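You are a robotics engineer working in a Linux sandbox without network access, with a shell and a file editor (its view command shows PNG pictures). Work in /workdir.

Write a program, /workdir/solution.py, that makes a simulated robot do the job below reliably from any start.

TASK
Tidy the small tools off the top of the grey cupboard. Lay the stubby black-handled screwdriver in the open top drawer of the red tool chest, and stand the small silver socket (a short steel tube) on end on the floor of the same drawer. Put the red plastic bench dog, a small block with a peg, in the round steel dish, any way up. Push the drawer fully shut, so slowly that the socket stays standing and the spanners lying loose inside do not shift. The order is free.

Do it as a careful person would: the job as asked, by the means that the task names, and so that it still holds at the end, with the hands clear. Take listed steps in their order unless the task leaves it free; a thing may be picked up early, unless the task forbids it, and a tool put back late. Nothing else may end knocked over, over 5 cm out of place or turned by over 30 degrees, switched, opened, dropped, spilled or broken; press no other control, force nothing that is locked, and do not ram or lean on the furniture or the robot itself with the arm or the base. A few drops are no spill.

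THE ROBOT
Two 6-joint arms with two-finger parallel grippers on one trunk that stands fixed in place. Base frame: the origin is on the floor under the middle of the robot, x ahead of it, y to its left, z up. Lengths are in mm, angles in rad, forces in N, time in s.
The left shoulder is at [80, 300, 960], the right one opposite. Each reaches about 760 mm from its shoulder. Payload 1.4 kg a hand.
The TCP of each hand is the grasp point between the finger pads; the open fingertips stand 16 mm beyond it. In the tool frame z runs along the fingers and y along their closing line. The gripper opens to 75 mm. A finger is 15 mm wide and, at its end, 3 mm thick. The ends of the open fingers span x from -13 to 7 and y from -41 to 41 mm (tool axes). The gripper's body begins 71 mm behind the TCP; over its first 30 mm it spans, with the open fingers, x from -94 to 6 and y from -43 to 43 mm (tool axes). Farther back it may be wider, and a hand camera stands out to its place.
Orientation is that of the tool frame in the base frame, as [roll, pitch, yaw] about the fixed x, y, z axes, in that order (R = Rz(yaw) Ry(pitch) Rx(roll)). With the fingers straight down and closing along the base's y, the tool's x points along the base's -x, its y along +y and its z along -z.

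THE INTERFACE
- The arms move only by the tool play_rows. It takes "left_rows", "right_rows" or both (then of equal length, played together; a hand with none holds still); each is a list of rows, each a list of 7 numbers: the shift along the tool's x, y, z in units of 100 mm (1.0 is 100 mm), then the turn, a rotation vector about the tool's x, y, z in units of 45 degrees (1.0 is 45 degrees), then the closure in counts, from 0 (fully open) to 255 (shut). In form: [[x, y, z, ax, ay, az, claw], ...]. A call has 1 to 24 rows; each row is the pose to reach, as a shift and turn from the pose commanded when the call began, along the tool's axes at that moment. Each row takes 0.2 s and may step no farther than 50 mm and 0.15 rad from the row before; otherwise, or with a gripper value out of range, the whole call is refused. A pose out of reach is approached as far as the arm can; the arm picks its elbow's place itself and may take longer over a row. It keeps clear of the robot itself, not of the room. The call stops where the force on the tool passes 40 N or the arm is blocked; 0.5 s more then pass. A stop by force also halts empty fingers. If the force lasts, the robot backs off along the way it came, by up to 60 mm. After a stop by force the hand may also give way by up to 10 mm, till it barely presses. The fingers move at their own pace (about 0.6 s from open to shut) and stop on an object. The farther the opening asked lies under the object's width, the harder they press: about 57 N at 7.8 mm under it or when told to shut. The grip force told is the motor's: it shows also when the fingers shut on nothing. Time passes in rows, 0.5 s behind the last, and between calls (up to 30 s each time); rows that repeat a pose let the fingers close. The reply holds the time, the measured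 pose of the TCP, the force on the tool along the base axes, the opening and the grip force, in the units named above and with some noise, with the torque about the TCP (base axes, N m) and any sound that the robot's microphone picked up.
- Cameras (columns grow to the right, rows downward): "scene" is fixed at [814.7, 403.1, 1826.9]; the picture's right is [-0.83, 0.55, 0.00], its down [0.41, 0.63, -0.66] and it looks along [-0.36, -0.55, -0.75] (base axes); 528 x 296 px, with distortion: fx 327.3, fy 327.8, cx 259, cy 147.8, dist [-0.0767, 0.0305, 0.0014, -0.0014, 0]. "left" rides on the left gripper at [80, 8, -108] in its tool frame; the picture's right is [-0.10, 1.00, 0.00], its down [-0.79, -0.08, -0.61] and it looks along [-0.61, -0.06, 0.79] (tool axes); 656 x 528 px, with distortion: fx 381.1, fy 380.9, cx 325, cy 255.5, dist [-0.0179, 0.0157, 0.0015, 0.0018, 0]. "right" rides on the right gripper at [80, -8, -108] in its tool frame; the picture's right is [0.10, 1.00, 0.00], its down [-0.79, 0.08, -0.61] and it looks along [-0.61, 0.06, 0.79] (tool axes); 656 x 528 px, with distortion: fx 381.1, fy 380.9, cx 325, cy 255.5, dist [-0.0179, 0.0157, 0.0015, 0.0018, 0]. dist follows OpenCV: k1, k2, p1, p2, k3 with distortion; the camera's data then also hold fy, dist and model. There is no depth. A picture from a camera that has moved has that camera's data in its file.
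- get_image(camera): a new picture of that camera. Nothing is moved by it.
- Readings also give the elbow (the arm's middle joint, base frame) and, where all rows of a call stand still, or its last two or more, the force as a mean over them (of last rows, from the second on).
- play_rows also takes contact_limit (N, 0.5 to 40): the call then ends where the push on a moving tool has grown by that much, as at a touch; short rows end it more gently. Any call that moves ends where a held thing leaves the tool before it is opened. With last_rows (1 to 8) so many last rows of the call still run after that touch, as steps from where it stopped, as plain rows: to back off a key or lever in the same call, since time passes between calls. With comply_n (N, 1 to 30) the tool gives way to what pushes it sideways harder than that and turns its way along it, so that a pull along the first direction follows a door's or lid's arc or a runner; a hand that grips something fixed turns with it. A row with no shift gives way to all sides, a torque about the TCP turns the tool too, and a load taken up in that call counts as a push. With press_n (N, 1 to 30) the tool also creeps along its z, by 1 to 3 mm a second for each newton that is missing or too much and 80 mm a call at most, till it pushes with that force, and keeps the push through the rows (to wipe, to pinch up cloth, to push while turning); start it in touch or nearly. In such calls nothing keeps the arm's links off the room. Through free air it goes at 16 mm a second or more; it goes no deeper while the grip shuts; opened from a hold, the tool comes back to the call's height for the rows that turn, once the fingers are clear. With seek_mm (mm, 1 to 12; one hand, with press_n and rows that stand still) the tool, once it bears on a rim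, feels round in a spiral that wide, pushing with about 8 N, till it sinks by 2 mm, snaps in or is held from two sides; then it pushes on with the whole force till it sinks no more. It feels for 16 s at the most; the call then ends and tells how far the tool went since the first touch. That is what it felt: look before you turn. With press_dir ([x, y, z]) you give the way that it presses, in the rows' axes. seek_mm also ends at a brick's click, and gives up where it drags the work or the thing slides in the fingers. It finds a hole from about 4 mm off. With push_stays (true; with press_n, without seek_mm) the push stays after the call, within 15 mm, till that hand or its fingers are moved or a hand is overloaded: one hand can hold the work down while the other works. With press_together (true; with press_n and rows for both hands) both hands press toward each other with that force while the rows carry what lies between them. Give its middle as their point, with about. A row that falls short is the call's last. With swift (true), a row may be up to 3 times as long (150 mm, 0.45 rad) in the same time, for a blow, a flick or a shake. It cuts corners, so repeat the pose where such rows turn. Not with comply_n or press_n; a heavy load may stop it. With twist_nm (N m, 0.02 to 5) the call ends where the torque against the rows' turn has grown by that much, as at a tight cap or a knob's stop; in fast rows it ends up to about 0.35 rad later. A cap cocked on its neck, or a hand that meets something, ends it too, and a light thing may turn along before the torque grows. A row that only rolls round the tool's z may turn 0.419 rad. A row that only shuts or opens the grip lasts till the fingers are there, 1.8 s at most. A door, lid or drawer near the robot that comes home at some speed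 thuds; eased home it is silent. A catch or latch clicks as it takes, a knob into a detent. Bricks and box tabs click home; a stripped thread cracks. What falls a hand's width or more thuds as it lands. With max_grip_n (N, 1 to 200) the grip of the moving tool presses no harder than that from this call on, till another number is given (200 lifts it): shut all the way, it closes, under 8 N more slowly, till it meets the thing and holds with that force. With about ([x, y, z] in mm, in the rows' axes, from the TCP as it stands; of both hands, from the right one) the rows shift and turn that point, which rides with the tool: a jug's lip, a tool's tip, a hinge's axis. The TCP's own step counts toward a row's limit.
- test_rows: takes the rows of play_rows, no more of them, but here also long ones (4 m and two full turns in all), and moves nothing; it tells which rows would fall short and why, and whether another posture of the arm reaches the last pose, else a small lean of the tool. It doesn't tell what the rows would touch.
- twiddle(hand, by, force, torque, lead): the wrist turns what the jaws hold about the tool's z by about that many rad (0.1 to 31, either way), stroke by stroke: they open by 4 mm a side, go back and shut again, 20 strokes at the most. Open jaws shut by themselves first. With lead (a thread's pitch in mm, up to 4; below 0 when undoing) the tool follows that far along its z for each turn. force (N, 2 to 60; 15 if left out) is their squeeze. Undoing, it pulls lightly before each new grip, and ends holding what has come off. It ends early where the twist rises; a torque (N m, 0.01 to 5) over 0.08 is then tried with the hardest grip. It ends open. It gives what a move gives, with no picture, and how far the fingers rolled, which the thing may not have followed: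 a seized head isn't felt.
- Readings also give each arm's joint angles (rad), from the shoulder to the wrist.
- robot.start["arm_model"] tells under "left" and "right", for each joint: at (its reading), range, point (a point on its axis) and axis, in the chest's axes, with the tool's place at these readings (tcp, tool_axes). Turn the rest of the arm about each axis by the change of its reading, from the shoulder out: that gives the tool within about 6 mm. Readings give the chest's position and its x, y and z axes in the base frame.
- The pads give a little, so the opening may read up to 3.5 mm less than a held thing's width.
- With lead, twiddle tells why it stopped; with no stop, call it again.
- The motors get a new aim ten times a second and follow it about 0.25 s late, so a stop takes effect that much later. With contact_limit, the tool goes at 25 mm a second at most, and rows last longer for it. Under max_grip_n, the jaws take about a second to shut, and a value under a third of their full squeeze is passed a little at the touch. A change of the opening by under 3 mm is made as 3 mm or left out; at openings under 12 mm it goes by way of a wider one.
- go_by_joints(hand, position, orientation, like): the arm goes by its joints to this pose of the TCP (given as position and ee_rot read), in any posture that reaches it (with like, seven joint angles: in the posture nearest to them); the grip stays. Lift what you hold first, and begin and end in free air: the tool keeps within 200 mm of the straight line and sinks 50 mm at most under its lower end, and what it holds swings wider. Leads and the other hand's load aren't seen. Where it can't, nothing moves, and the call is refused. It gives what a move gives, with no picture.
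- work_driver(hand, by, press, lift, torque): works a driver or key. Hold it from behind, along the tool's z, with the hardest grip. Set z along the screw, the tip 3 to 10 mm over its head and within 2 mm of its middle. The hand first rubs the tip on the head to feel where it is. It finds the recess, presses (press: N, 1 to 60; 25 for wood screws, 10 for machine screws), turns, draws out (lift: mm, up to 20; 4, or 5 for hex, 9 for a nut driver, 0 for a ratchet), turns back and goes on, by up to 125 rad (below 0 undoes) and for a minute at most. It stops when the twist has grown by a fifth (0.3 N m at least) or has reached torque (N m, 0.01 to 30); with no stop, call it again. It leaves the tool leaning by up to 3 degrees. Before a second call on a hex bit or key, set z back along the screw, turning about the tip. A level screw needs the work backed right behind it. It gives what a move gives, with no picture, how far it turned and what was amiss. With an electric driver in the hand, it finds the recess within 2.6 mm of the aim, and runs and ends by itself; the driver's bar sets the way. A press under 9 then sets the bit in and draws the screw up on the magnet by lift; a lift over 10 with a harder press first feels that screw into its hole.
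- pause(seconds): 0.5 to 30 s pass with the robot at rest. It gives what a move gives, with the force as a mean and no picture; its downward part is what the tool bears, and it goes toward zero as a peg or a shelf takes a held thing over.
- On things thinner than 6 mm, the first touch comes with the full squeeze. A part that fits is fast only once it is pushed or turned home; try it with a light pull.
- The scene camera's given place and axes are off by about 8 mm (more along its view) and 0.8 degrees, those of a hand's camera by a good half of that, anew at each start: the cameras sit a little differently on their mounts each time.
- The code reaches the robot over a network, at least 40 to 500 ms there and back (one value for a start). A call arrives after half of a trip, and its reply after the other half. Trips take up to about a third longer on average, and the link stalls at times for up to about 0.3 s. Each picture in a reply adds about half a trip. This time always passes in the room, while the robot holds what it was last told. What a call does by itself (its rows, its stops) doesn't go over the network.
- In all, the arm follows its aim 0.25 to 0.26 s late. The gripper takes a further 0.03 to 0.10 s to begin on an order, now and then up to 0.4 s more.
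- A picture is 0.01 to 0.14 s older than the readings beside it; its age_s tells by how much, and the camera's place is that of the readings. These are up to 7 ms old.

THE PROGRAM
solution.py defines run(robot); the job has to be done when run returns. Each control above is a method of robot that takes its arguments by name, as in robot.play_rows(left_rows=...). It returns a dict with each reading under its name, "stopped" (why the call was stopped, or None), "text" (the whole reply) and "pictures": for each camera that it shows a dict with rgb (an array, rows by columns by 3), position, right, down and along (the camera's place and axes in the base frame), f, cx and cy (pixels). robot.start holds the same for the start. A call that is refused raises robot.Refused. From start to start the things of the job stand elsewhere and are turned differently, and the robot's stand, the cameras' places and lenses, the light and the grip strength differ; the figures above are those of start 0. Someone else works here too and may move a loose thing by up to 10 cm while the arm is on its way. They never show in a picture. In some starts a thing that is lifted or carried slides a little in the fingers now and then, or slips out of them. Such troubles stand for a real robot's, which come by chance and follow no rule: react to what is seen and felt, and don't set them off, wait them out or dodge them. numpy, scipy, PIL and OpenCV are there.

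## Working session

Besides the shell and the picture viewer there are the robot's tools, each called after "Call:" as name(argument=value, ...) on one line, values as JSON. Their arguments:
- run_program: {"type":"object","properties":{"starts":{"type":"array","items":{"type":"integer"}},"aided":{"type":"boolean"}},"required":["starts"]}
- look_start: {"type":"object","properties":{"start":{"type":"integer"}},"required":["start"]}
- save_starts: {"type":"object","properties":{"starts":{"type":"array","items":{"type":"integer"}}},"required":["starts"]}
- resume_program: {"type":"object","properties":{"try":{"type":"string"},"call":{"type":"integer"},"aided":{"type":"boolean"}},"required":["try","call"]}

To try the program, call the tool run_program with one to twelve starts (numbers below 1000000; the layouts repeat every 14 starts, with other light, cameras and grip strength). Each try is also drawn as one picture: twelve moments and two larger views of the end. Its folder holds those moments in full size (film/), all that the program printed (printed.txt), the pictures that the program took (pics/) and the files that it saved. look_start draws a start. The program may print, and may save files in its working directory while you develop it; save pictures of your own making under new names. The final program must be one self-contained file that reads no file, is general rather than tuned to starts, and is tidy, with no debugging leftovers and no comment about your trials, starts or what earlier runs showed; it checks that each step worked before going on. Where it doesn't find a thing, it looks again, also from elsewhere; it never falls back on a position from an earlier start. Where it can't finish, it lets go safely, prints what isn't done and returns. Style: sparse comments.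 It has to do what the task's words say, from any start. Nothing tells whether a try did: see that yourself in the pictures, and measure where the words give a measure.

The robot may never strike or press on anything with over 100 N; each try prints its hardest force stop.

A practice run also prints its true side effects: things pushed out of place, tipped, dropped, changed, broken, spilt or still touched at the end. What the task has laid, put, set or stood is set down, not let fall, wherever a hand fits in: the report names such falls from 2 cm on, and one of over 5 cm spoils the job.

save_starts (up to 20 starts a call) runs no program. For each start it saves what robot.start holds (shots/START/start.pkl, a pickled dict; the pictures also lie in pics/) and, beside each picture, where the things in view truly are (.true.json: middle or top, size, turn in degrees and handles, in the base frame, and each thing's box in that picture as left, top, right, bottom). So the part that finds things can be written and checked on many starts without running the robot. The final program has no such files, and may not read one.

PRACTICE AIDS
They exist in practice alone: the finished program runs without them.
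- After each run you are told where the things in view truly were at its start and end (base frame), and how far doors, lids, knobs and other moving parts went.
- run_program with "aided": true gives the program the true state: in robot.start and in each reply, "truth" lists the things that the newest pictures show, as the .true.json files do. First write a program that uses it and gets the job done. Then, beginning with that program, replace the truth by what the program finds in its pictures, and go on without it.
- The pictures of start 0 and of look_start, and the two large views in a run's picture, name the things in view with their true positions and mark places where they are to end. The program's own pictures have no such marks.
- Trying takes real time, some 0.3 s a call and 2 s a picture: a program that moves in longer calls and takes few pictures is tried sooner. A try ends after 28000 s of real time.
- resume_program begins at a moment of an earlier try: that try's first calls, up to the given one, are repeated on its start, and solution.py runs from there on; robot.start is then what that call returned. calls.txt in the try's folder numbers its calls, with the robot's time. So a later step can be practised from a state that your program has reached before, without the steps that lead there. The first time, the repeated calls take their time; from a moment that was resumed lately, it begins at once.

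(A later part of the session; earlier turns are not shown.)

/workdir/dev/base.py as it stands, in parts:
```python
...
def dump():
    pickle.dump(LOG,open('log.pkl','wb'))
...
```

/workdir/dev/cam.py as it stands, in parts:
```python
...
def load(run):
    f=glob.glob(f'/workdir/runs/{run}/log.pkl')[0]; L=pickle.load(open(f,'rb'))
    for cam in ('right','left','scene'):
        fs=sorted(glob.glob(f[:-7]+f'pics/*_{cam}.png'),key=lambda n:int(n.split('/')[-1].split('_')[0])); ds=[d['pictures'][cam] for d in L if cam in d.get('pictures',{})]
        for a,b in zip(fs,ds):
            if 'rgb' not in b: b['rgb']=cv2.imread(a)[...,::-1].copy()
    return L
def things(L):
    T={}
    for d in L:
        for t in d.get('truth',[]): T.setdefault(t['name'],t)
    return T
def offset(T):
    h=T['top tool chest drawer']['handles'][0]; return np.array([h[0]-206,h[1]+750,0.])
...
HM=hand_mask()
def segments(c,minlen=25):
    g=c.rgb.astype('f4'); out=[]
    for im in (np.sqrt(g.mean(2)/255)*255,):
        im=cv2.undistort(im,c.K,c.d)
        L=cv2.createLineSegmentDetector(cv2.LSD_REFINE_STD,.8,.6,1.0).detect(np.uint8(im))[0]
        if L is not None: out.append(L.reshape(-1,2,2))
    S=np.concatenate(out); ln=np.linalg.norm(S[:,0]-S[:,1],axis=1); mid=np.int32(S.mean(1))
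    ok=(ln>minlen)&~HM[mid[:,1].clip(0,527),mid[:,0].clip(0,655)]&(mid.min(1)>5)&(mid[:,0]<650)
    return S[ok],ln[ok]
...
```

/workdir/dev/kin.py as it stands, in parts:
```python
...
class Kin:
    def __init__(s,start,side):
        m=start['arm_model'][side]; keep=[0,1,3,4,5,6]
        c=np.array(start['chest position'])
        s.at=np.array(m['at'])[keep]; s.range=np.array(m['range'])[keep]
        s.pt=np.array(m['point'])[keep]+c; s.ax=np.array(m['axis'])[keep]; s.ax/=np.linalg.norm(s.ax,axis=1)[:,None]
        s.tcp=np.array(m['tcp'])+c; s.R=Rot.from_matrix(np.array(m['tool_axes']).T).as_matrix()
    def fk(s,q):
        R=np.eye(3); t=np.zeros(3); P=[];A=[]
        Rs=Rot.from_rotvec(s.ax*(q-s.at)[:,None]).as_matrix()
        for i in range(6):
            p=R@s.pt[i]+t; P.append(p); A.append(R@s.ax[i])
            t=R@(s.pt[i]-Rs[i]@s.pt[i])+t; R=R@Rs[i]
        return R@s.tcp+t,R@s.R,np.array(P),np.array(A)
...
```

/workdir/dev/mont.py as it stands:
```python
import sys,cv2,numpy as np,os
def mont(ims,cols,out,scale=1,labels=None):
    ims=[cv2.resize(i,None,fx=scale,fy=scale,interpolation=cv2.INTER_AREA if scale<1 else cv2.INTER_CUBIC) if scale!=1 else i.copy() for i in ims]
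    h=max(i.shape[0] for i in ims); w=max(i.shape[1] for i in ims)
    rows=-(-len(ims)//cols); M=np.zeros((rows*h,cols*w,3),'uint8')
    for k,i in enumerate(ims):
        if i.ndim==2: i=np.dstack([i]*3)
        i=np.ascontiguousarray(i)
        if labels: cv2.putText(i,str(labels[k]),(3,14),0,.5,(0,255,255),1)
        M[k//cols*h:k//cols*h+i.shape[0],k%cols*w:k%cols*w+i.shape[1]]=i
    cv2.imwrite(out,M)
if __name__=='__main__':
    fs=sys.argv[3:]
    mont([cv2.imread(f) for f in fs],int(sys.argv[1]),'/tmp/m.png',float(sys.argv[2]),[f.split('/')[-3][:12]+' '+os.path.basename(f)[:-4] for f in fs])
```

View /tmp/m1.png

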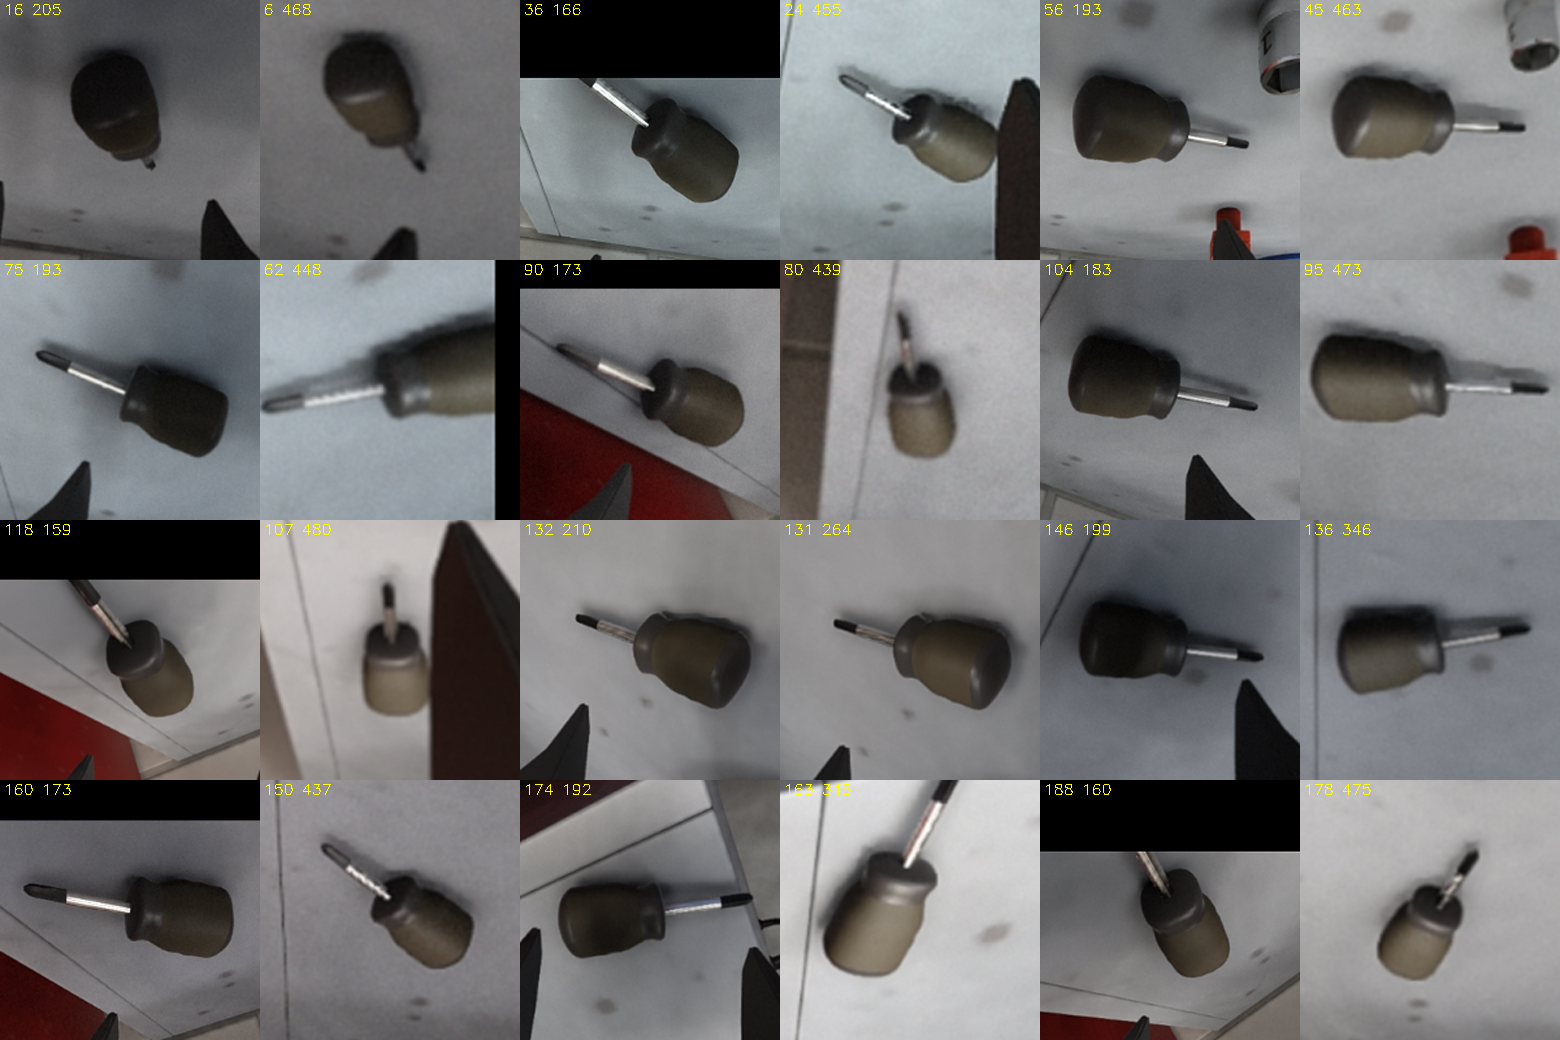

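View /tmp/m.png

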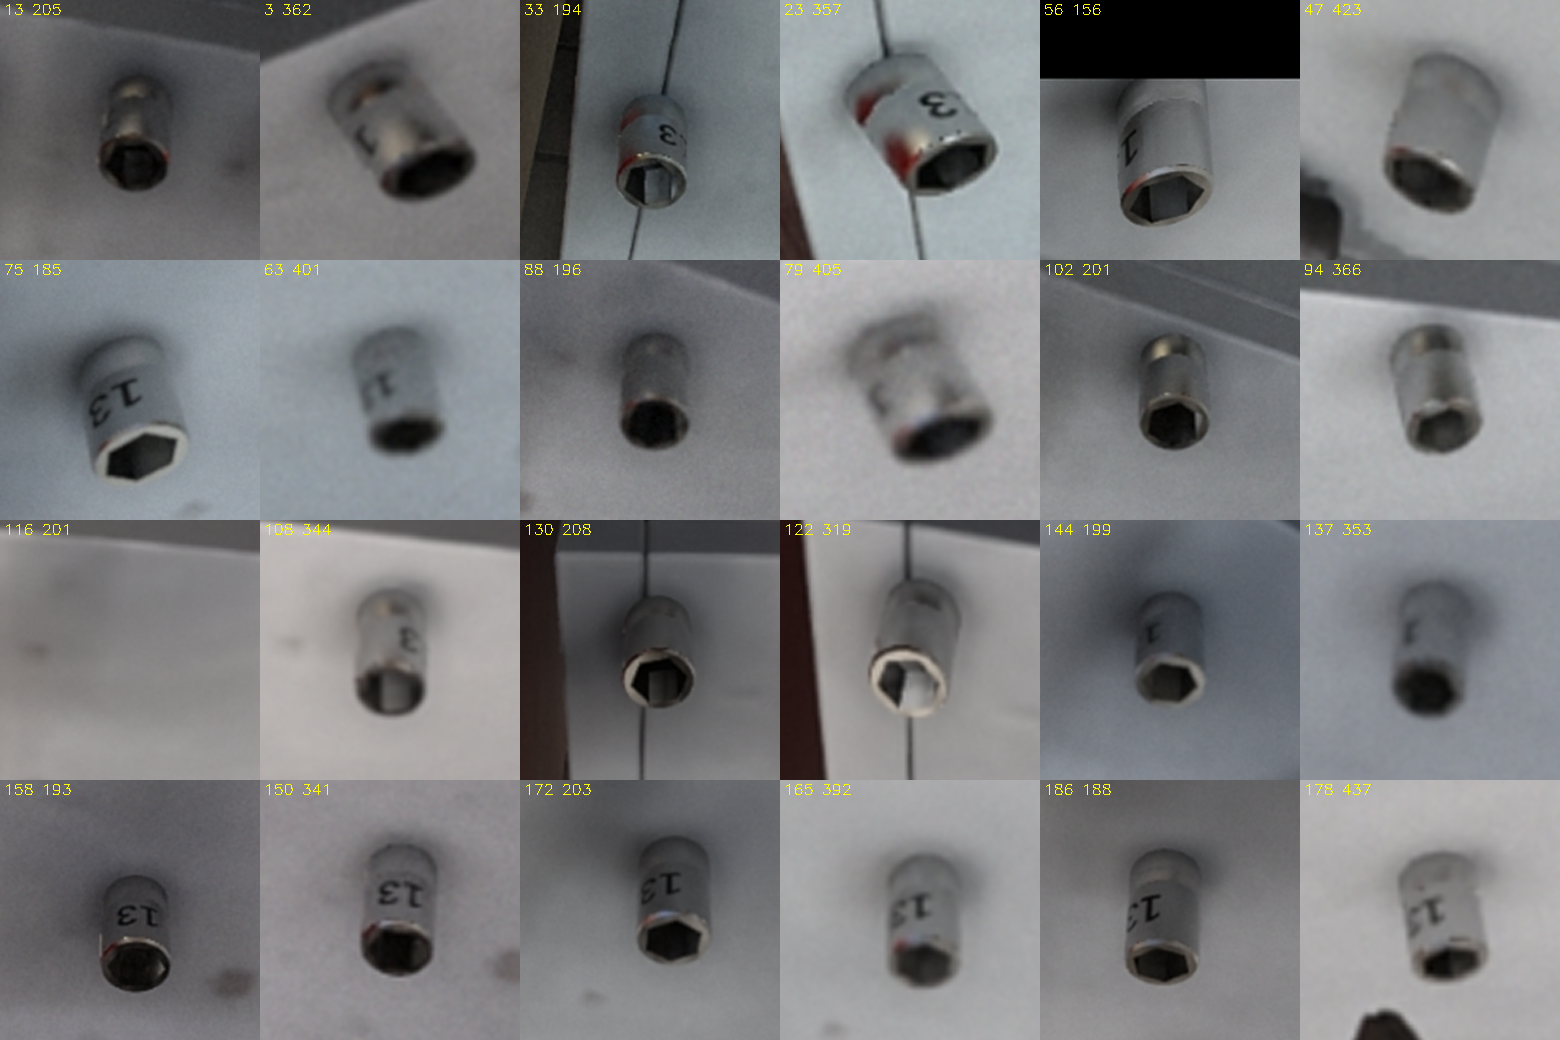

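```bash
cd /workdir/dev; python3 - <<'E'
from ba2 import *
D,X,M,V=pickle.load(open('/tmp/D4.pkl','rb'))
L=load('006_start15'); kin=Kin(L[0],'right'); E=[]
for d in L:
    if 'right_position' in d:
        p,R,_,_=kin.fk(np.array(d['right_joint angles'])[[0,1,3,4,5,6]]); E.append(np.r_[p-d['right_position'],np.degrees(Rot.from_matrix(R@Rot.from_euler('xyz',d['right_ee_rot']).as_matrix().T).as_rotvec())])
print(np.mean(E,0),np.std(E,0)); print(kin.range.T)
d=[d for d in L if d['tag']=='look'][0]; print({k:v for k,v in d['pictures']['right'].items() if k!='rgb'})
p,R,P,A=kin.fk(np.array([0,.6,1.4,.6,1.57,0])); print((P-p)@R, A@R)
# wobble correlation between consecutive close looks
a=[];b=[]
for d,e in zip(D,D[1:]):
    if d['k']==e['k'] and np.abs(d['q']-e['q']).max()<.45: a.append(d['eps']); b.append(e['eps'])
a=np.array(a);b=np.array(b); print(len(a),(a*b).mean(0)/(a.std(0)*b.std(0)))
for s in range(14):
    T={t['name']:t for f in glob.glob(f'../shots/{s}/pics/*.true.json') for t in (lambda j:j if isinstance(j,list) else j['things'])(json.load(open(f)))}
    print(s,[(n[:5],T[n]['centre'][:2],[int(np.hypot(T[n]['centre'][0]-60,T[n]['centre'][1]-y)) for y in(-300,300)],T[n]['yaw']) for n in('bench dog','steel parts dish','stubby screwdriver') if n in T])
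E
```

```text
[ 0.06 -0.15  0.22 -0.02 -0.02 -0.01] [0.21 0.24 0.29 0.05 0.06 0.04]
[[-2.58 -1.54  0.03 -1.54  0.03 -2.06]
 [ 3.02  2.06  3.05  1.54  3.11  2.06]]
{'position': array([ 259.9, -361.1, 1153.8]), 'right': array([ 0.17,  0.99, -0.03]), 'down': array([ 0.56, -0.07,  0.83]), 'along': array([ 0.81, -0.16, -0.56]), 'f': 381.1, 'cx': 325.0, 'cy': 255.5, 'fy': 380.9, 'dist': array([-0.02,  0.02,  0.  ,  0.  ,  0.  ]), 'model': 'radial', 'age_s': 0.043}
[[ 422.18    0.07 -273.96]
 [ 383.96    0.1  -298.7 ]
 [ 143.91    0.25 -408.61]
 [ -43.96    0.04 -240.24]
 [ -83.45   -0.   -166.28]
 [ -43.99   -0.04 -130.94]] [[-0.52  0.   -0.86]
 [ 0.    1.    0.  ]
 [ 0.    1.    0.  ]
 [ 0.    1.    0.  ]
 [ 1.   -0.    0.  ]
 [-0.   -0.    1.  ]]
123 [0.11 0.08 0.03 0.22 0.38 0.22]
0 [('bench', [522.0, -202.0], [472, 682], -118.0), ('steel', [587.0, -10.0], [601, 611], 1.0), ('stubb', [676.0, -233.0], [619, 814], 27.0)]
1 [('bench', [573.0, -52.0], [569, 622], 123.0), ('steel', [607.0, 97.0], [675, 583], -11.0), ('stubb', [648.0, -263.0], [589, 814], -164.0)]
2 [('bench', [697.0, -35.0], [689, 719], 71.0), ('steel', [624.0, 80.0], [680, 605], 180.0), ('stubb', [663.0, -216.0], [608, 793], 109.0)]
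3 [('bench', [555.0, -22.0], [567, 590], 87.0), ('steel', [537.0, 128.0], [640, 507], 105.0), ('stubb', [659.0, -213.0], [605, 788], -119.0)]
4 [('bench', [661.0, -217.0], [606, 792], -14.0), ('steel', [569.0, -75.0], [556, 632], 176.0), ('stubb', [681.0, -341.0], [622, 892], -179.0)]
5 [('bench', [499.0, -65.0], [497, 570], 115.0), ('steel', [574.0, 83.0], [641, 557], -89.0), ('stubb', [626.0, -98.0], [600, 691], -10.0)]
6 [('bench', [756.0, -67.0], [733, 786], -156.0), ('steel', [659.0, 75.0], [706, 639], 93.0), ('stubb', [646.0, -163.0], [601, 746], 83.0)]
7 [('bench', [661.0, -65.0], [645, 703], -49.0), ('steel', [544.0, 59.0], [602, 540], -99.0), ('stubb', [529.0, -273.0], [469, 740], 109.0)]
8 [('bench', [594.0, -65.0], [583, 646], 13.0), ('steel', [555.0, 111.0], [643, 529], 90.0), ('stubb', [650.0, -274.0], [590, 823], -129.0)]
9 [('bench', [635.0, 54.0], [675, 625], -7.0), ('steel', [516.0, 138.0], [632, 483], 98.0), ('stubb', [489.0, -251.0], [431, 698], 163.0)]
10 [('bench', [701.0, -44.0], [690, 727], -139.0), ('steel', [634.0, 114.0], [707, 603], 5.0), ('stubb', [695.0, -252.0], [636, 841], 165.0)]
11 [('bench', [579.0, -45.0], [578, 623], -112.0), ('steel', [632.0, 109.0], [703, 603], -30.0), ('stubb', [525.0, -261.0], [466, 728], -80.0)]
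12 [('bench', [633.0, -99.0], [607, 698], -65.0), ('steel', [518.0, 99.0], [607, 500], 24.0), ('stubb', [608.0, -247.0], [550, 774], -96.0)]
13 [('bench', [663.0, -76.0], [643, 710], -144.0), ('steel', [661.0, 65.0], [703, 645], -95.0), ('stubb', [699.0, -218.0], [644, 822], -153.0)]
```

```bash
mkdir -p /workdir/src; cd /workdir/src; cat > a_model.py <<'E'
"""Tidies the screwdriver and the socket into the drawer and the bench dog into the dish.

All places are in the furniture's frame (mm, z up, x into the furniture). The robot's place in it
and the arm's own errors are found by matching the furniture's edges in the hand camera's pictures.
"""
import itertools

import cv2
import numpy as np
from scipy.spatial.transform import Rotation

UP = np.array([0., 0., 1.])

# Furniture
TOP_Z, FLOOR_Z = 900., 852.
TOP_X, TOP_Y = (497., 961.), (-353., 390.)
CHEST_X, FRONT_DEPTH, HANDLE_DEPTH, HANDLE_Z = 487., 18., 32., 913.
DRAWER_Y = (-1050., -450.)

# Edge: its axis, a point on it, its extent, channel (0 grey, 1 red), brighter side, on the drawer
EDGES = [
    (1, (497.5, 0, 900), (-353, 390), 0, None, 0),
    (1, (961, 0, 900), (-353, 390), 0, None, 0),
    (0, (0, -353, 900), (497, 961), 0, None, 0),
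    (0, (0, -330, 900), (497, 961), 0, None, 0),
    (1, (497, 0, 875), (-330, 370), 0, None, 0),
    (2, (497, 20, 0), (100, 875), 0, None, 0),
    (2, (497, -326, 0), (100, 875), 0, None, 0),
    (1, (495, 0, 971), (-1085, -416), 0, (-1, 0, -1), 0),
    (1, (495, 0, 971), (-1085, -416), 1, (-1, 0, -1), 0),
    (1, (487.3, 0, 934), (-1060, -440), 0, (1, 0, 1), 0),
    (1, (487.3, 0, 934), (-1060, -440), 1, (1, 0, 1), 0),
    (0, (0, -415.4, 971), (493, 950), 0, (0, 1, -.5), 0),
    (0, (0, -415.4, 971), (493, 950), 1, (0, 1, -.5), 0),
    (1, (487.3, 0, 970), (-1090, -410), 0, (1, 0, 1), 0),
    (0, (0, -407.8, 970), (487, 950), 0, (0, -1, .5), 0),
    (1, (487.3, 0, 955.3), (-1090, -410), 0, None, 0),
    (0, (0, -407.8, 955.3), (487, 950), 0, None, 0),
    (0, (0, -444.7, 908), (260, 480), 0, None, 0),
    (1, (490, 0, 931), (-1040, -460), 1, (1, 0, .5), 1),
    (1, (488.5, 0, 931.5), (-1040, -460), 0, (-1, 0, -.5), 1),
    (1, (504.7, 0, 930.5), (-1060, -440), 1, (-1, 0, -.5), 1),
]

# Hand, in tool axes; a finger's y counts outward from its pad
TIP = np.array([0., 0., 16.])
FINGER_FAR_EDGE = np.array([(-5, 0, 16), (-19, 0, 3), (-38, 0, -17), (-55, 0, -33), (-75, 0, -45), (-94, 0, -49.)])
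FINGER_NEAR_EDGE = np.array([(6, 3, 16), (7, 8, -8), (8, 20, -36), (8, 30, -58.)])


def turn(vector):
    return Rotation.from_rotvec(vector).as_matrix()


def yaw_turn(degrees):
    return turn(np.multiply.outer(np.radians(degrees), UP))


def unit(v):
    return v / np.linalg.norm(v, axis=-1, keepdims=True)


def tool_turn(azimuth, lean, roll=0.):
    """Fingers down, then leaned toward the azimuth and rolled about themselves (degrees)."""
    leaned = turn(np.multiply.outer(np.radians(lean), [0, -1, 0]))
    return yaw_turn(azimuth) @ leaned @ np.diag([-1., 1., -1.]) @ yaw_turn(roll)


def grid(*axes):
    return np.stack(np.meshgrid(*axes, indexing='ij'), -1).reshape(-1, len(axes)).astype(float)


def along(points, step):
    """Points at most a step apart on a polyline."""
    pieces = [np.linspace(a, b, int(np.linalg.norm(b - a) / step) + 1, endpoint=False)
              for a, b in zip(points, points[1:])]
    return np.concatenate(pieces + [points[-1:]])


def sample(image, uv):
    """Bilinear lookup, zero outside the picture."""
    flat = np.float32(np.nan_to_num(uv, nan=-9).clip(-9, 9999).reshape(-1, 2))
    padded = np.resize(flat, (-(-len(flat) // 512), 512, 2))
    values = cv2.remap(image, padded, None, cv2.INTER_LINEAR).reshape((-1,) + image.shape[2:])
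    return values[:len(flat)].reshape(uv.shape[:-1] + image.shape[2:])


class Kinematics:
    JOINTS = [0, 1, 3, 4, 5, 6]

    def __init__(self, start, side):
        model, chest = start['arm_model'][side], np.array(start['chest position'])
        self.at = np.array(model['at'])[self.JOINTS]
        self.low, self.high = np.array(model['range'])[self.JOINTS].T + [[.03], [-.03]]
        self.low[2] = .36
        self.points = np.array(model['point'])[self.JOINTS] + chest
        self.axes = unit(np.array(model['axis'])[self.JOINTS])
        self.tcp = np.array(model['tcp']) + chest
        self.tool = Rotation.from_matrix(np.array(model['tool_axes']).T).as_matrix()

    def forward(self, q):
        """TCP, tool axes, and the joints' points and axes; q may hold many postures."""
        R, t, points, axes = np.broadcast_to(np.eye(3), q.shape[:-1] + (3, 3)), 0., [], []
        for i in range(6):
            points.append(R @ self.points[i] + t)
            axes.append(R @ self.axes[i])
            R = R @ turn(np.multiply.outer(q[..., i] - self.at[i], self.axes[i]))
            t = points[-1] - R @ self.points[i]
        return R @ self.tcp + t, R @ self.tool, np.stack(points, -2), np.stack(axes, -2)

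    def inverse(self, p, R):
        """Joint angles for one or many poses, and whether they reach them."""
        q = np.tile([0, .6, 1.4, .6, 1.57, 0], p.shape[:-1] + (1,))
        wrist = p - R @ [44, 0, 166] - self.points[0]
        q[..., 0] = np.arctan2(wrist[..., 1], wrist[..., 0]) * self.axes[0, 2]
        for _ in range(25):
            p1, R1, points, axes = self.forward(q)
            twist = Rotation.from_matrix(R @ np.swapaxes(R1, -1, -2)).as_rotvec()
            error = np.concatenate([p - p1, 200 * twist], -1)
            if np.abs(error).max() < .05:
                break
            J = np.concatenate([np.cross(axes, p1[..., None, :] - points), 200 * axes], -1)
            step = np.linalg.solve(J @ np.swapaxes(J, -1, -2) + 20 * np.eye(6), J @ error[..., None])[..., 0]
            step /= np.maximum(1, np.abs(step).max(-1, keepdims=True) / .5)
            q = np.clip(q + step, self.low, self.high)
        return q, np.abs(error).max(-1) < .5


class View:
    """A hand camera's picture, freed of distortion; R and p, its pose, are set by the calibration."""

    def __init__(self, picture, q, opening, tool_p, tool_R):
        self.K = np.array([[picture['f'], 0, picture['cx']], [0, picture['fy'], picture['cy']], [0, 0, 1]])
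        self.rgb = cv2.undistort(picture['rgb'], self.K, np.array(picture['dist'], float)).astype('f4')
        self.grey = self.rgb.mean(2)
        axes = np.array([picture['right'], picture['down'], picture['along']]).T
        self.mount_R = Rotation.from_matrix(tool_R.T @ axes).as_matrix()
        self.mount_p = tool_R.T @ (picture['position'] - tool_p)
        self.q, self.opening, self.play = q, opening, np.zeros(6)
        self.R = self.p = self.clear = None
        self.cache = {}

    def pixels(self, local):
        depth = np.where(local[..., 2:] > 20, local[..., 2:], np.nan)
        return local[..., :2] / depth * np.diag(self.K)[:2] + self.K[:2, 2]

    def project(self, points):
        return self.pixels((points - self.p) @ self.R)

    def project_hand(self, points, shift):
        return self.pixels((points - self.mount_p - shift) @ self.mount_R)

    def finger(self, points, sign):
        return (points + [0, self.opening / 2, 0]) * [1, sign, 1]

    def mask_hand(self, shift):
        mask = np.ones(self.grey.shape, 'u1')
        parts = [self.finger(np.r_[FINGER_FAR_EDGE[:4], FINGER_NEAR_EDGE, [[8, 0, -58], [-55, 0, -58]]], s)
                 for s in (-1, 1)]
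        for part in parts + [grid([-94, 6], [-52, 52], [-62, -100])]:
            cv2.fillConvexPoly(mask, cv2.convexHull(np.int32(self.project_hand(part, shift))), 0)
        self.clear = np.float32(cv2.erode(mask, np.ones((11, 11)), borderValue=0))

    def segments(self):
        """Straight edges: the rays to their ends (camera axes), their lengths and channels."""
        if 'segments' not in self.cache:
            red = self.rgb[..., 0] - 1.15 * self.rgb[..., 1:].max(2)
            ends, channel = [np.zeros((0, 2, 2))], []
            for k, (image, blur, quantum) in enumerate([(self.grey, .6, 1.), (red.clip(0) + 9, .9, 2.)]):
                detector = cv2.createLineSegmentDetector(cv2.LSD_REFINE_STD, .8, blur, quantum)
                found = detector.detect(np.uint8(np.sqrt(255 * image.clip(0, 255))))[0]
                if found is not None:
                    ends.append(found.reshape(-1, 2, 2) + .125)
                    channel += [k] * len(found)
            ends = np.concatenate(ends)
            length = np.linalg.norm(ends[:, 0] - ends[:, 1], axis=1)
            keep = (length > 18) & (sample(self.clear, ends.mean(1)) > .5)
            rays = unit(np.dstack([ends, np.ones((len(ends), 2))]) @ np.linalg.inv(self.K).T)
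            self.cache['segments'] = rays[keep], length[keep], np.array(channel)[keep]
        return self.cache['segments']


class Calibration:
    """Joint offsets (6), camera turn (3) and base tilt (2) in degrees; base place (3), drawer travel (1)."""
    SPREAD = np.array([2, 1, 1, 2, 2, 2, .4, .4, .4, .5, .7, 100, 100, 4, 200])
    PLAY = np.array([.1, .1, .1, .3, .3, .3])

    def __init__(self, kinematics):
        self.kin = kinematics
        self.x, self.prior = np.zeros(15), np.zeros(15)
        self.information = np.diag(self.SPREAD ** -2.)
        self.shift = np.zeros(3)

    @property
    def base(self):
        return self.kin.points[0] + self.x[11:14]

    @property
    def travel(self):
        return self.x[14]

    def tilt(self):
        return turn(np.radians([self.x[9], self.x[10], 0]))

    def pose(self, q, play=0.):
        """The true pose of the tool at these joint readings, and the joints' points and axes."""
        p, R, points, axes = self.kin.forward(q + np.radians(self.x[:6] + play))
        tilt, root = self.tilt(), self.kin.points[0]
        return tilt @ (p - root) + self.base, tilt @ R, (points - root) @ tilt.T + self.base, axes @ tilt.T

    def joints(self, p, R):
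        """The joint readings that truly give these poses, and whether they can be reached."""
        tilt, offsets = self.tilt(), np.radians(self.x[:6])
        return self.kin.inverse((p - self.base) @ tilt + self.kin.points[0], tilt.T @ R, offsets)

    def place(self, view):
        """Sets the view's pose; returns its turn and shift per unit of x."""
        p, R, points, axes = self.pose(view.q, view.play)
        view.tool_p, view.tool_R, tip = p, R, p + R @ TIP
        mounted = R @ turn(np.radians(self.x[6:9]))
        view.R, view.p = mounted @ view.mount_R, tip + mounted @ (view.mount_p + self.shift - TIP)
        axes, points = np.r_[axes, R.T, np.eye(3)[:2]], np.r_[points, [tip] * 3, [self.base] * 2]
        J = np.zeros((7, 15))
        J[:6, :11] = np.radians(np.c_[axes, np.cross(axes, view.p - points)]).T
        J[3:, 11:] = np.eye(4)
        return J

    def find_fingers(self, views):
        """Finds how the camera sits on the hand from the outline of the open fingers."""
        edge = along(np.r_[FINGER_FAR_EDGE[2::-1], [[6, 0, 16]], FINGER_NEAR_EDGE[:2]], 1.5)
        view = views[0]
        for step, blur in ((1.5, 2.5), (.5, 1.2), (.2, .8)):
            slope = 0
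            for v in views:
                smooth = cv2.GaussianBlur(np.log(v.grey + 12), (0, 0), blur)
                g = np.dstack(np.gradient(smooth)[::-1]) * blur
                slope = slope + g / (.1 + np.linalg.norm(g, axis=2, keepdims=True))
            shifts = self.shift + step * grid(*[np.arange(-7, 8)] * 3) @ (view.mount_R * [1, 1, 1.7]).T
            score = 0
            for sign in (-1, 1):
                uv = view.project_hand(view.finger(edge, sign), shifts[:, None])
                outward = unit(np.gradient(uv, axis=1))[..., ::-1] * [sign, -sign]
                score = score + (sample(slope, uv) * outward).sum(2).mean(1)
            self.shift = shifts[score.argmax()]
        return score.max() / 2 / len(views)

    def misfit(self, view, edge, shifts=np.zeros(3)):
        """How far (px) the ends of each segment lie off an edge, and whether it can be that edge."""
        axis, point, (low, high), channel, bright, moves = edge
        rays, length, channels = view.segments()
        rays, eye = rays @ view.R.T, (view.p + shifts)[..., None, None, :]
        toward = (point - eye - [moves * self.travel, 0, 0]) * (np.arange(3) != axis)
        distance = np.linalg.norm(toward, axis=-1)
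        normal = np.cross(unit(toward), np.eye(3)[axis])
        off = (rays * normal).sum(-1) * view.K[0, 0]
        nearness = np.maximum((rays * toward).sum(-1), 1e-6) / distance ** 2
        at = eye[..., axis] + rays[..., axis] / nearness
        fits = (channels == channel) & (at.min(-1) > low - 10) & (at.max(-1) < high + 10)
        fits &= np.ptp(off, axis=-1) < 1 + .025 * length
        if bright:
            fits &= np.cross(rays[:, 0], rays[:, 1]) @ bright < 0
        return off, fits, normal[..., 0, 0, :], nearness

    def support(self, views, edges, shifts, tolerance):
        """The length of picture edges that the model explains, for each shift of the robot."""
        total = np.zeros(len(shifts))
        for view, edge in itertools.product(views, edges):
            off, fits, _, _ = self.misfit(view, edge, shifts)
            covered = (fits * np.exp(-(off.mean(-1) / tolerance) ** 2)) @ view.segments()[1]
            total += np.sqrt(covered)
        return total

    def equations(self, view, tolerance, edges):
        """Normal equations in the view's turn, its shift and the drawer's travel."""
        rays, length, channels = view.segments()
        rays, f = rays @ view.R.T, view.K[0, 0]
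        J, error, best = np.zeros((len(rays), 2, 7)), np.zeros((len(rays), 2)), np.full(len(rays), float(tolerance))
        for edge in edges:
            off, fits, normal, nearness = self.misfit(view, edge)
            k = fits & (np.abs(off).max(1) < best)
            best[k], error[k] = np.abs(off[k]).max(1), off[k]
            J[k, :, :3] = np.cross(rays[k], normal) * f
            J[k, :, 3:] = np.r_[normal, edge[5] * normal[0]] * nearness[k, :, None] * f
        matched = best < tolerance
        weight = (matched * np.minimum(length, 120) / 40)[:, None] / (1 + (2 * error / tolerance) ** 2)
        view.matched = length[matched].sum()
        # Other edges still tell the turn, since most run along an axis of the room.
        k = ~matched & (channels == 0) & (length > 25)
        planes = unit(np.cross(rays[k, 0], rays[k, 1]))
        axes = np.eye(3)[np.abs(planes).argmin(1)]
        variance = (2.4 / length[k] ** 1.5 + .002) ** 2 + (tolerance / 1000) ** 2
        J[k, 0, :3], error[k, 0] = np.cross(planes, axes), (planes * axes).sum(1)
        weight[k, 0] = np.minimum(length[k], 120) / 120 / variance / (1 + error[k, 0] ** 2 / variance / 2) ** 2
        J, weight = J.reshape(-1, 7), weight.ravel()
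        return J.T @ (J * weight[:, None]), J.T @ (weight * error.ravel())

    def adjust(self, views, tolerances, edges=EDGES, keep=False):
        """Fits x and each view's joint play; with keep, the result is the prior of later fits."""
        for tolerance in tolerances:
            H, g, plays = self.information.copy(), self.information @ (self.x - self.prior), []
            for view in views:
                J = self.place(view)
                h, b = self.equations(view, tolerance, edges)
                h, b = J.T @ h @ J, J.T @ b
                inverse = np.linalg.inv(h[:6, :6] + np.diag(self.PLAY ** -2))
                gain, rest = inverse @ h[:6], inverse @ (b[:6] + view.play / self.PLAY ** 2)
                H += h - h[:, :6] @ gain
                g += b - h[:, :6] @ rest
                plays.append((gain, rest))
            step = -np.linalg.solve(H, g)
            self.x = self.x + step
            for view, (gain, rest) in zip(views, plays):
                view.play = view.play - rest - gain @ step
                self.place(view)
        if keep:
            self.prior, self.information = self.x, H

    def locate(self, views):
        """Finds the furniture in the first views; tells whether its edges were all there."""
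        self.x = self.prior = np.zeros(15)
        self.information = np.diag(self.SPREAD ** -2.)
        fingers = self.find_fingers(views)
        for view in views:
            view.play = np.zeros(6)
            view.mask_hand(self.shift)
        self.adjust(views, (80, 60, 40, 30, 20, 12, 8, 5, 3, 2), edges=[])
        fixed, moving = ([e for e in EDGES if e[5] == k] for k in (0, 1))
        shifts = grid(*[np.arange(-150, 151, 6)] * 2, [0])
        best = shifts[self.support(views, fixed, shifts, 6).argmax()]
        shifts = best + grid(*[np.arange(-12, 13, 3)] * 3)
        self.x = self.x + np.r_[np.zeros(11), shifts[self.support(views, fixed, shifts, 3).argmax()], 0]
        self.adjust(views, (9, 7, 5, 4, 3), edges=fixed)
        travels = np.arange(0., 400, 2)
        support = self.support(views, moving, np.outer(travels, [1, 0, 0]), 8)
        self.x[14] = travels[support.argmax()]
        self.adjust(views, (10, 7, 5, 4, 3, 2.5, 2), keep=True)
        self.quality = fingers, support.max(), [self.support(views, [e for e in fixed if e[0] == k], np.zeros((1, 3)), 2)[0] for k in (0, 1)]
        return fingers > .2 and support.max() > 20 and min(self.quality[2]) > 40

    def register(self, view, edges=EDGES):
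        view.mask_hand(self.shift)
        self.adjust([view], (9, 7, 5, 4, 3, 2.5, 2), edges, keep=True)
E
python3 - <<'E'
import re
s=open('a_model.py').read()
s=s.replace('def inverse(self, p, R):\n        """Joint angles for one or many poses, and whether they reach them."""','def inverse(self, p, R, offsets):\n        """Joint readings for one or many poses, and whether they reach them."""')
s=s.replace("p1, R1, points, axes = self.forward(q)\n","p1, R1, points, axes = self.forward(q + offsets)\n")
open('a_model.py','w').write(s)
E
cat > /workdir/dev/off.py <<'E'
import sys,pickle,glob,time
sys.path.insert(0,'/workdir/dev')
from mont import mont
import cam as _cam
for _f in sorted(glob.glob('/workdir/src/[ab]_*.py')): exec(compile(open(_f).read(),_f,'exec'))
np.set_printoptions(suppress=True,linewidth=200,precision=2)
def getviews(run,side='right'):
    L=_cam.load(run); T=_cam.things(L); o=_cam.offset(T); V=[]; last=dict(T)
    for d in L:
        for t in d.get('truth',[]): last[t['name']]=t
        if d['tag']=='look' and side in d['pictures']:
            r=d['prev']
            v=View(d['pictures'][side],np.array(r[side+'_joint angles'])[Kinematics.JOINTS],r[side+'_opening'],np.array(r[side+'_position']),Rotation.from_euler('xyz',r[side+'_ee_rot']).as_matrix())
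            v.T=dict(last); V.append(v)
    return L,T,o,V,Calibration(Kinematics(L[0],side))
RUNS=['003_start0','003_start3','003_start6','003_start12']+[f'006_start{i}' for i in (15,16,18,19,21,22,23,24)]
def show(v,gamma=.7): return np.ascontiguousarray(np.uint8((v.rgb[...,::-1]/255)**gamma*255))
def dots(im,uv,col=(0,255,0),r=12):
    for w in uv[np.isfinite(uv).all(-1)]:
        if np.abs(w).max()<3000: cv2.circle(im,np.int32(w*16),r,col,-1,cv2.LINE_AA,4)
def lines(v,cal):
    im=show(v)
    for ax,pt,(lo,hi),ch,b,mv in EDGES:
        P=np.tile(np.array(pt,float),(80,1)); P[:,ax]=np.linspace(lo,hi,80); P[:,0]-=mv*cal.travel; dots(im,v.project(P),(0,255,0) if ch==0 else (255,255,0))
    cv2.drawContours(im,cv2.findContours(np.uint8(v.clear),cv2.RETR_LIST,1)[0],-1,(255,0,255))
    return im
E
cd /workdir/dev; cat > t1.py <<'E'
from off import *
ims=[]
for run in RUNS[4:]:
    L,T,o,V,cal=getviews(run); t=time.time(); ok=cal.locate(V[:7])
    print(run,ok,np.hstack(cal.quality),'shift',cal.shift@V[0].mount_R,'base',cal.x[11:14]+o,round(cal.travel,1),cal.x[:11].round(1),round(time.time()-t,1))
    v=V[2]; im=show(v); edge=along(np.r_[FINGER_FAR_EDGE[3::-1], [[6, 0, 16]], FINGER_NEAR_EDGE],2)
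    for s in (-1,1): dots(im,v.project_hand(v.finger(edge,s),cal.shift),r=8)
    cv2.drawContours(im,cv2.findContours(np.uint8(v.clear),cv2.RETR_LIST,1)[0],-1,(255,0,255))
    ims.append(im[160:460])
mont(ims[:6],2,'/tmp/m.png',1.3)
E
python3 t1.py
```

```text
006_start15 True [  0.29 191.41 241.18 588.11] shift [-3.  -2.8 10.2] base [ 0.21 -0.74  2.33] 249.1 [ 0.3 -0.3 -0.7  0.7 -0.5 -0.2  0.2  0.  -0.   0.1 -0.7] 15.7
006_start16 True [  0.25 191.2  279.65 647.21] shift [-3.7  -4.1   7.31] base [ 9.23 -0.49  5.85] 250.1 [-0.7  0.3  0.1  2.2 -1.5  1.7  0.3 -0.1  0.  -0.3 -0.8] 15.3
006_start18 True [  0.31 164.84 361.83 630.99] shift [ 3.  -8.8  8.5] base [ 5.77 -2.    4.96] 249.7 [-1.5  0.2 -0.2  1.3 -3.4  0.4 -0.2 -0.4  0.1  0.  -0.8] 23.9
006_start19 True [  0.31 171.45 355.5  692.75] shift [-4.7  -4.9   4.76] base [5.45 1.7  4.95] 251.3 [-0.5  0.  -0.2  1.9 -0.5  0.3  0.1 -0.1 -0.  -0.3 -0.6] 20.7
006_start21 True [  0.36 167.   341.47 676.26] shift [ 0.7  -9.2   9.69] base [7.42 2.39 5.18] 249.9 [-0.9  0.7 -0.4  2.4 -2.  -2.1  0.  -0.2 -0.1 -0.2 -0.8] 18.2
006_start22 True [  0.31 167.05 355.44 648.4 ] shift [-2.8  -9.2  13.09] base [-9.05  2.75  4.07] 251.0 [-0.7  0.2 -1.  -1.2 -0.9  0.7 -0.2  0.1  0.1 -0.1 -0.5] 19.7
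006_start23 True [  0.28 170.88 291.82 617.7 ] shift [-2.7  -2.5  14.28] base [13.35  6.66  5.07] 248.5 [-1.  -0.   0.2  1.7  0.7  4.1  0.2 -0.4  0.1  0.2 -0.7] 16.1
006_start24 True [  0.31 201.03 313.28 648.96] shift [-4.2 -5.  18.7] base [-7.03  2.69  5.89] 251.3 [-0.2  0.5 -0.9 -0.6  0.6  1.4  0.1 -0.3  0.1 -0.1 -0.7] 18.4
```

View /tmp/m.png

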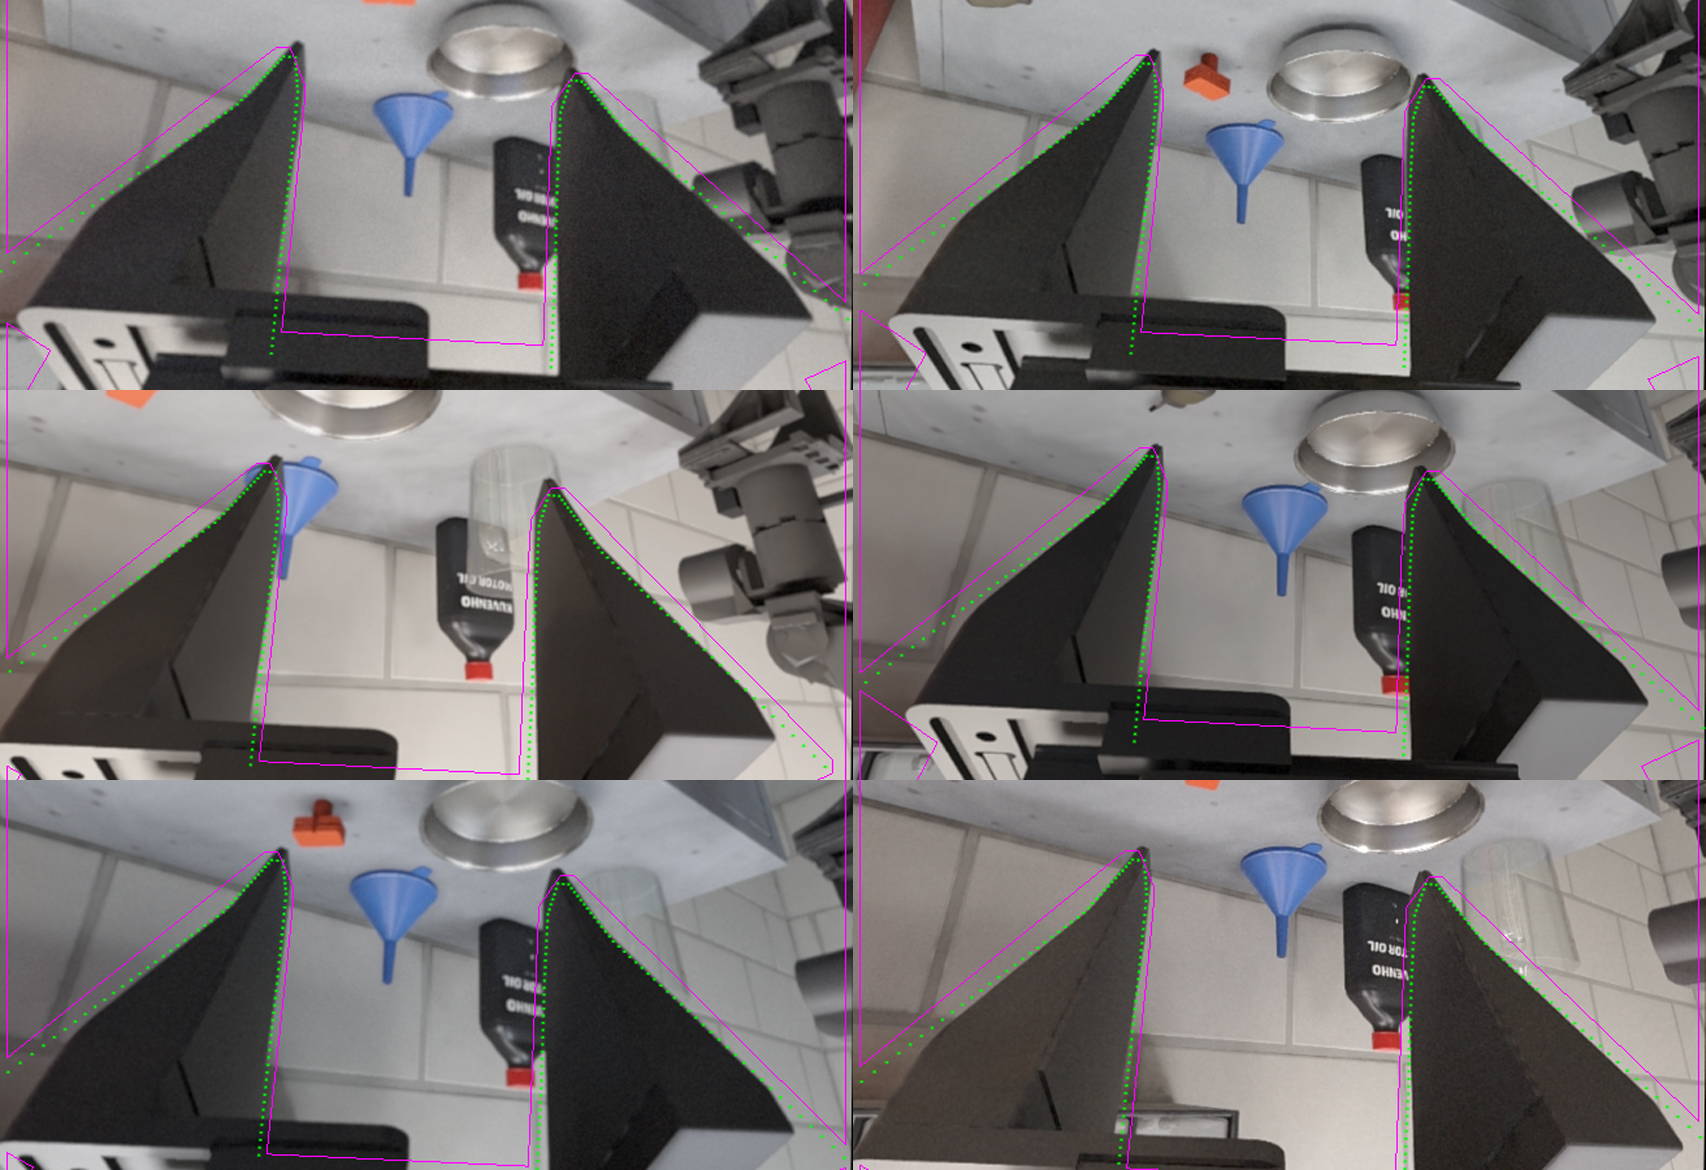

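```bash
cd /workdir/dev; cat > t2.py <<'E'
from off import *
S=[]
for run in RUNS+['005_start13']:
    try: L,T,o,V,cal=getviews(run)
    except Exception as e: print(run,e); continue
    V=[v for v in V if v.opening>74]
    if len(V)<5: continue
    sl={}
    for blur in (.8,1.5):
        slope=0
        for v in V:
            smooth = cv2.GaussianBlur(np.sqrt(v.grey + 2), (0, 0), blur); g = np.dstack(np.gradient(smooth)[::-1]) * blur
            slope = slope + g / (.8 + np.linalg.norm(g, axis=2, keepdims=True))/len(V)
        sl[blur]=slope
    v=V[0]; S.append((v.K,v.mount_R,v.mount_p,sl,np.mean([v.grey for v in V],0)))
pickle.dump(S,open('/tmp/S.pkl','wb'))
ims=[]
for K,R,p,sl,g in S[:12:3]:
    print(K[[0,1,0,1],[0,1,2,2]],p)
    ims.append(np.uint8(np.clip(g[185:330,170:500]*2,0,255)))
mont(ims,2,'/tmp/m.png',2.6)
E
python3 t2.py
```

```text
[381.1 380.9 325.  255.5] [  80.15   -7.62 -109.  ]
[381.1 380.9 325.  255.5] [  80.24   -7.73 -109.  ]
[381.1 380.9 325.  255.5] [  79.74   -7.33 -108.95]
[381.1 380.9 325.  255.5] [  80.06   -7.33 -108.57]
```

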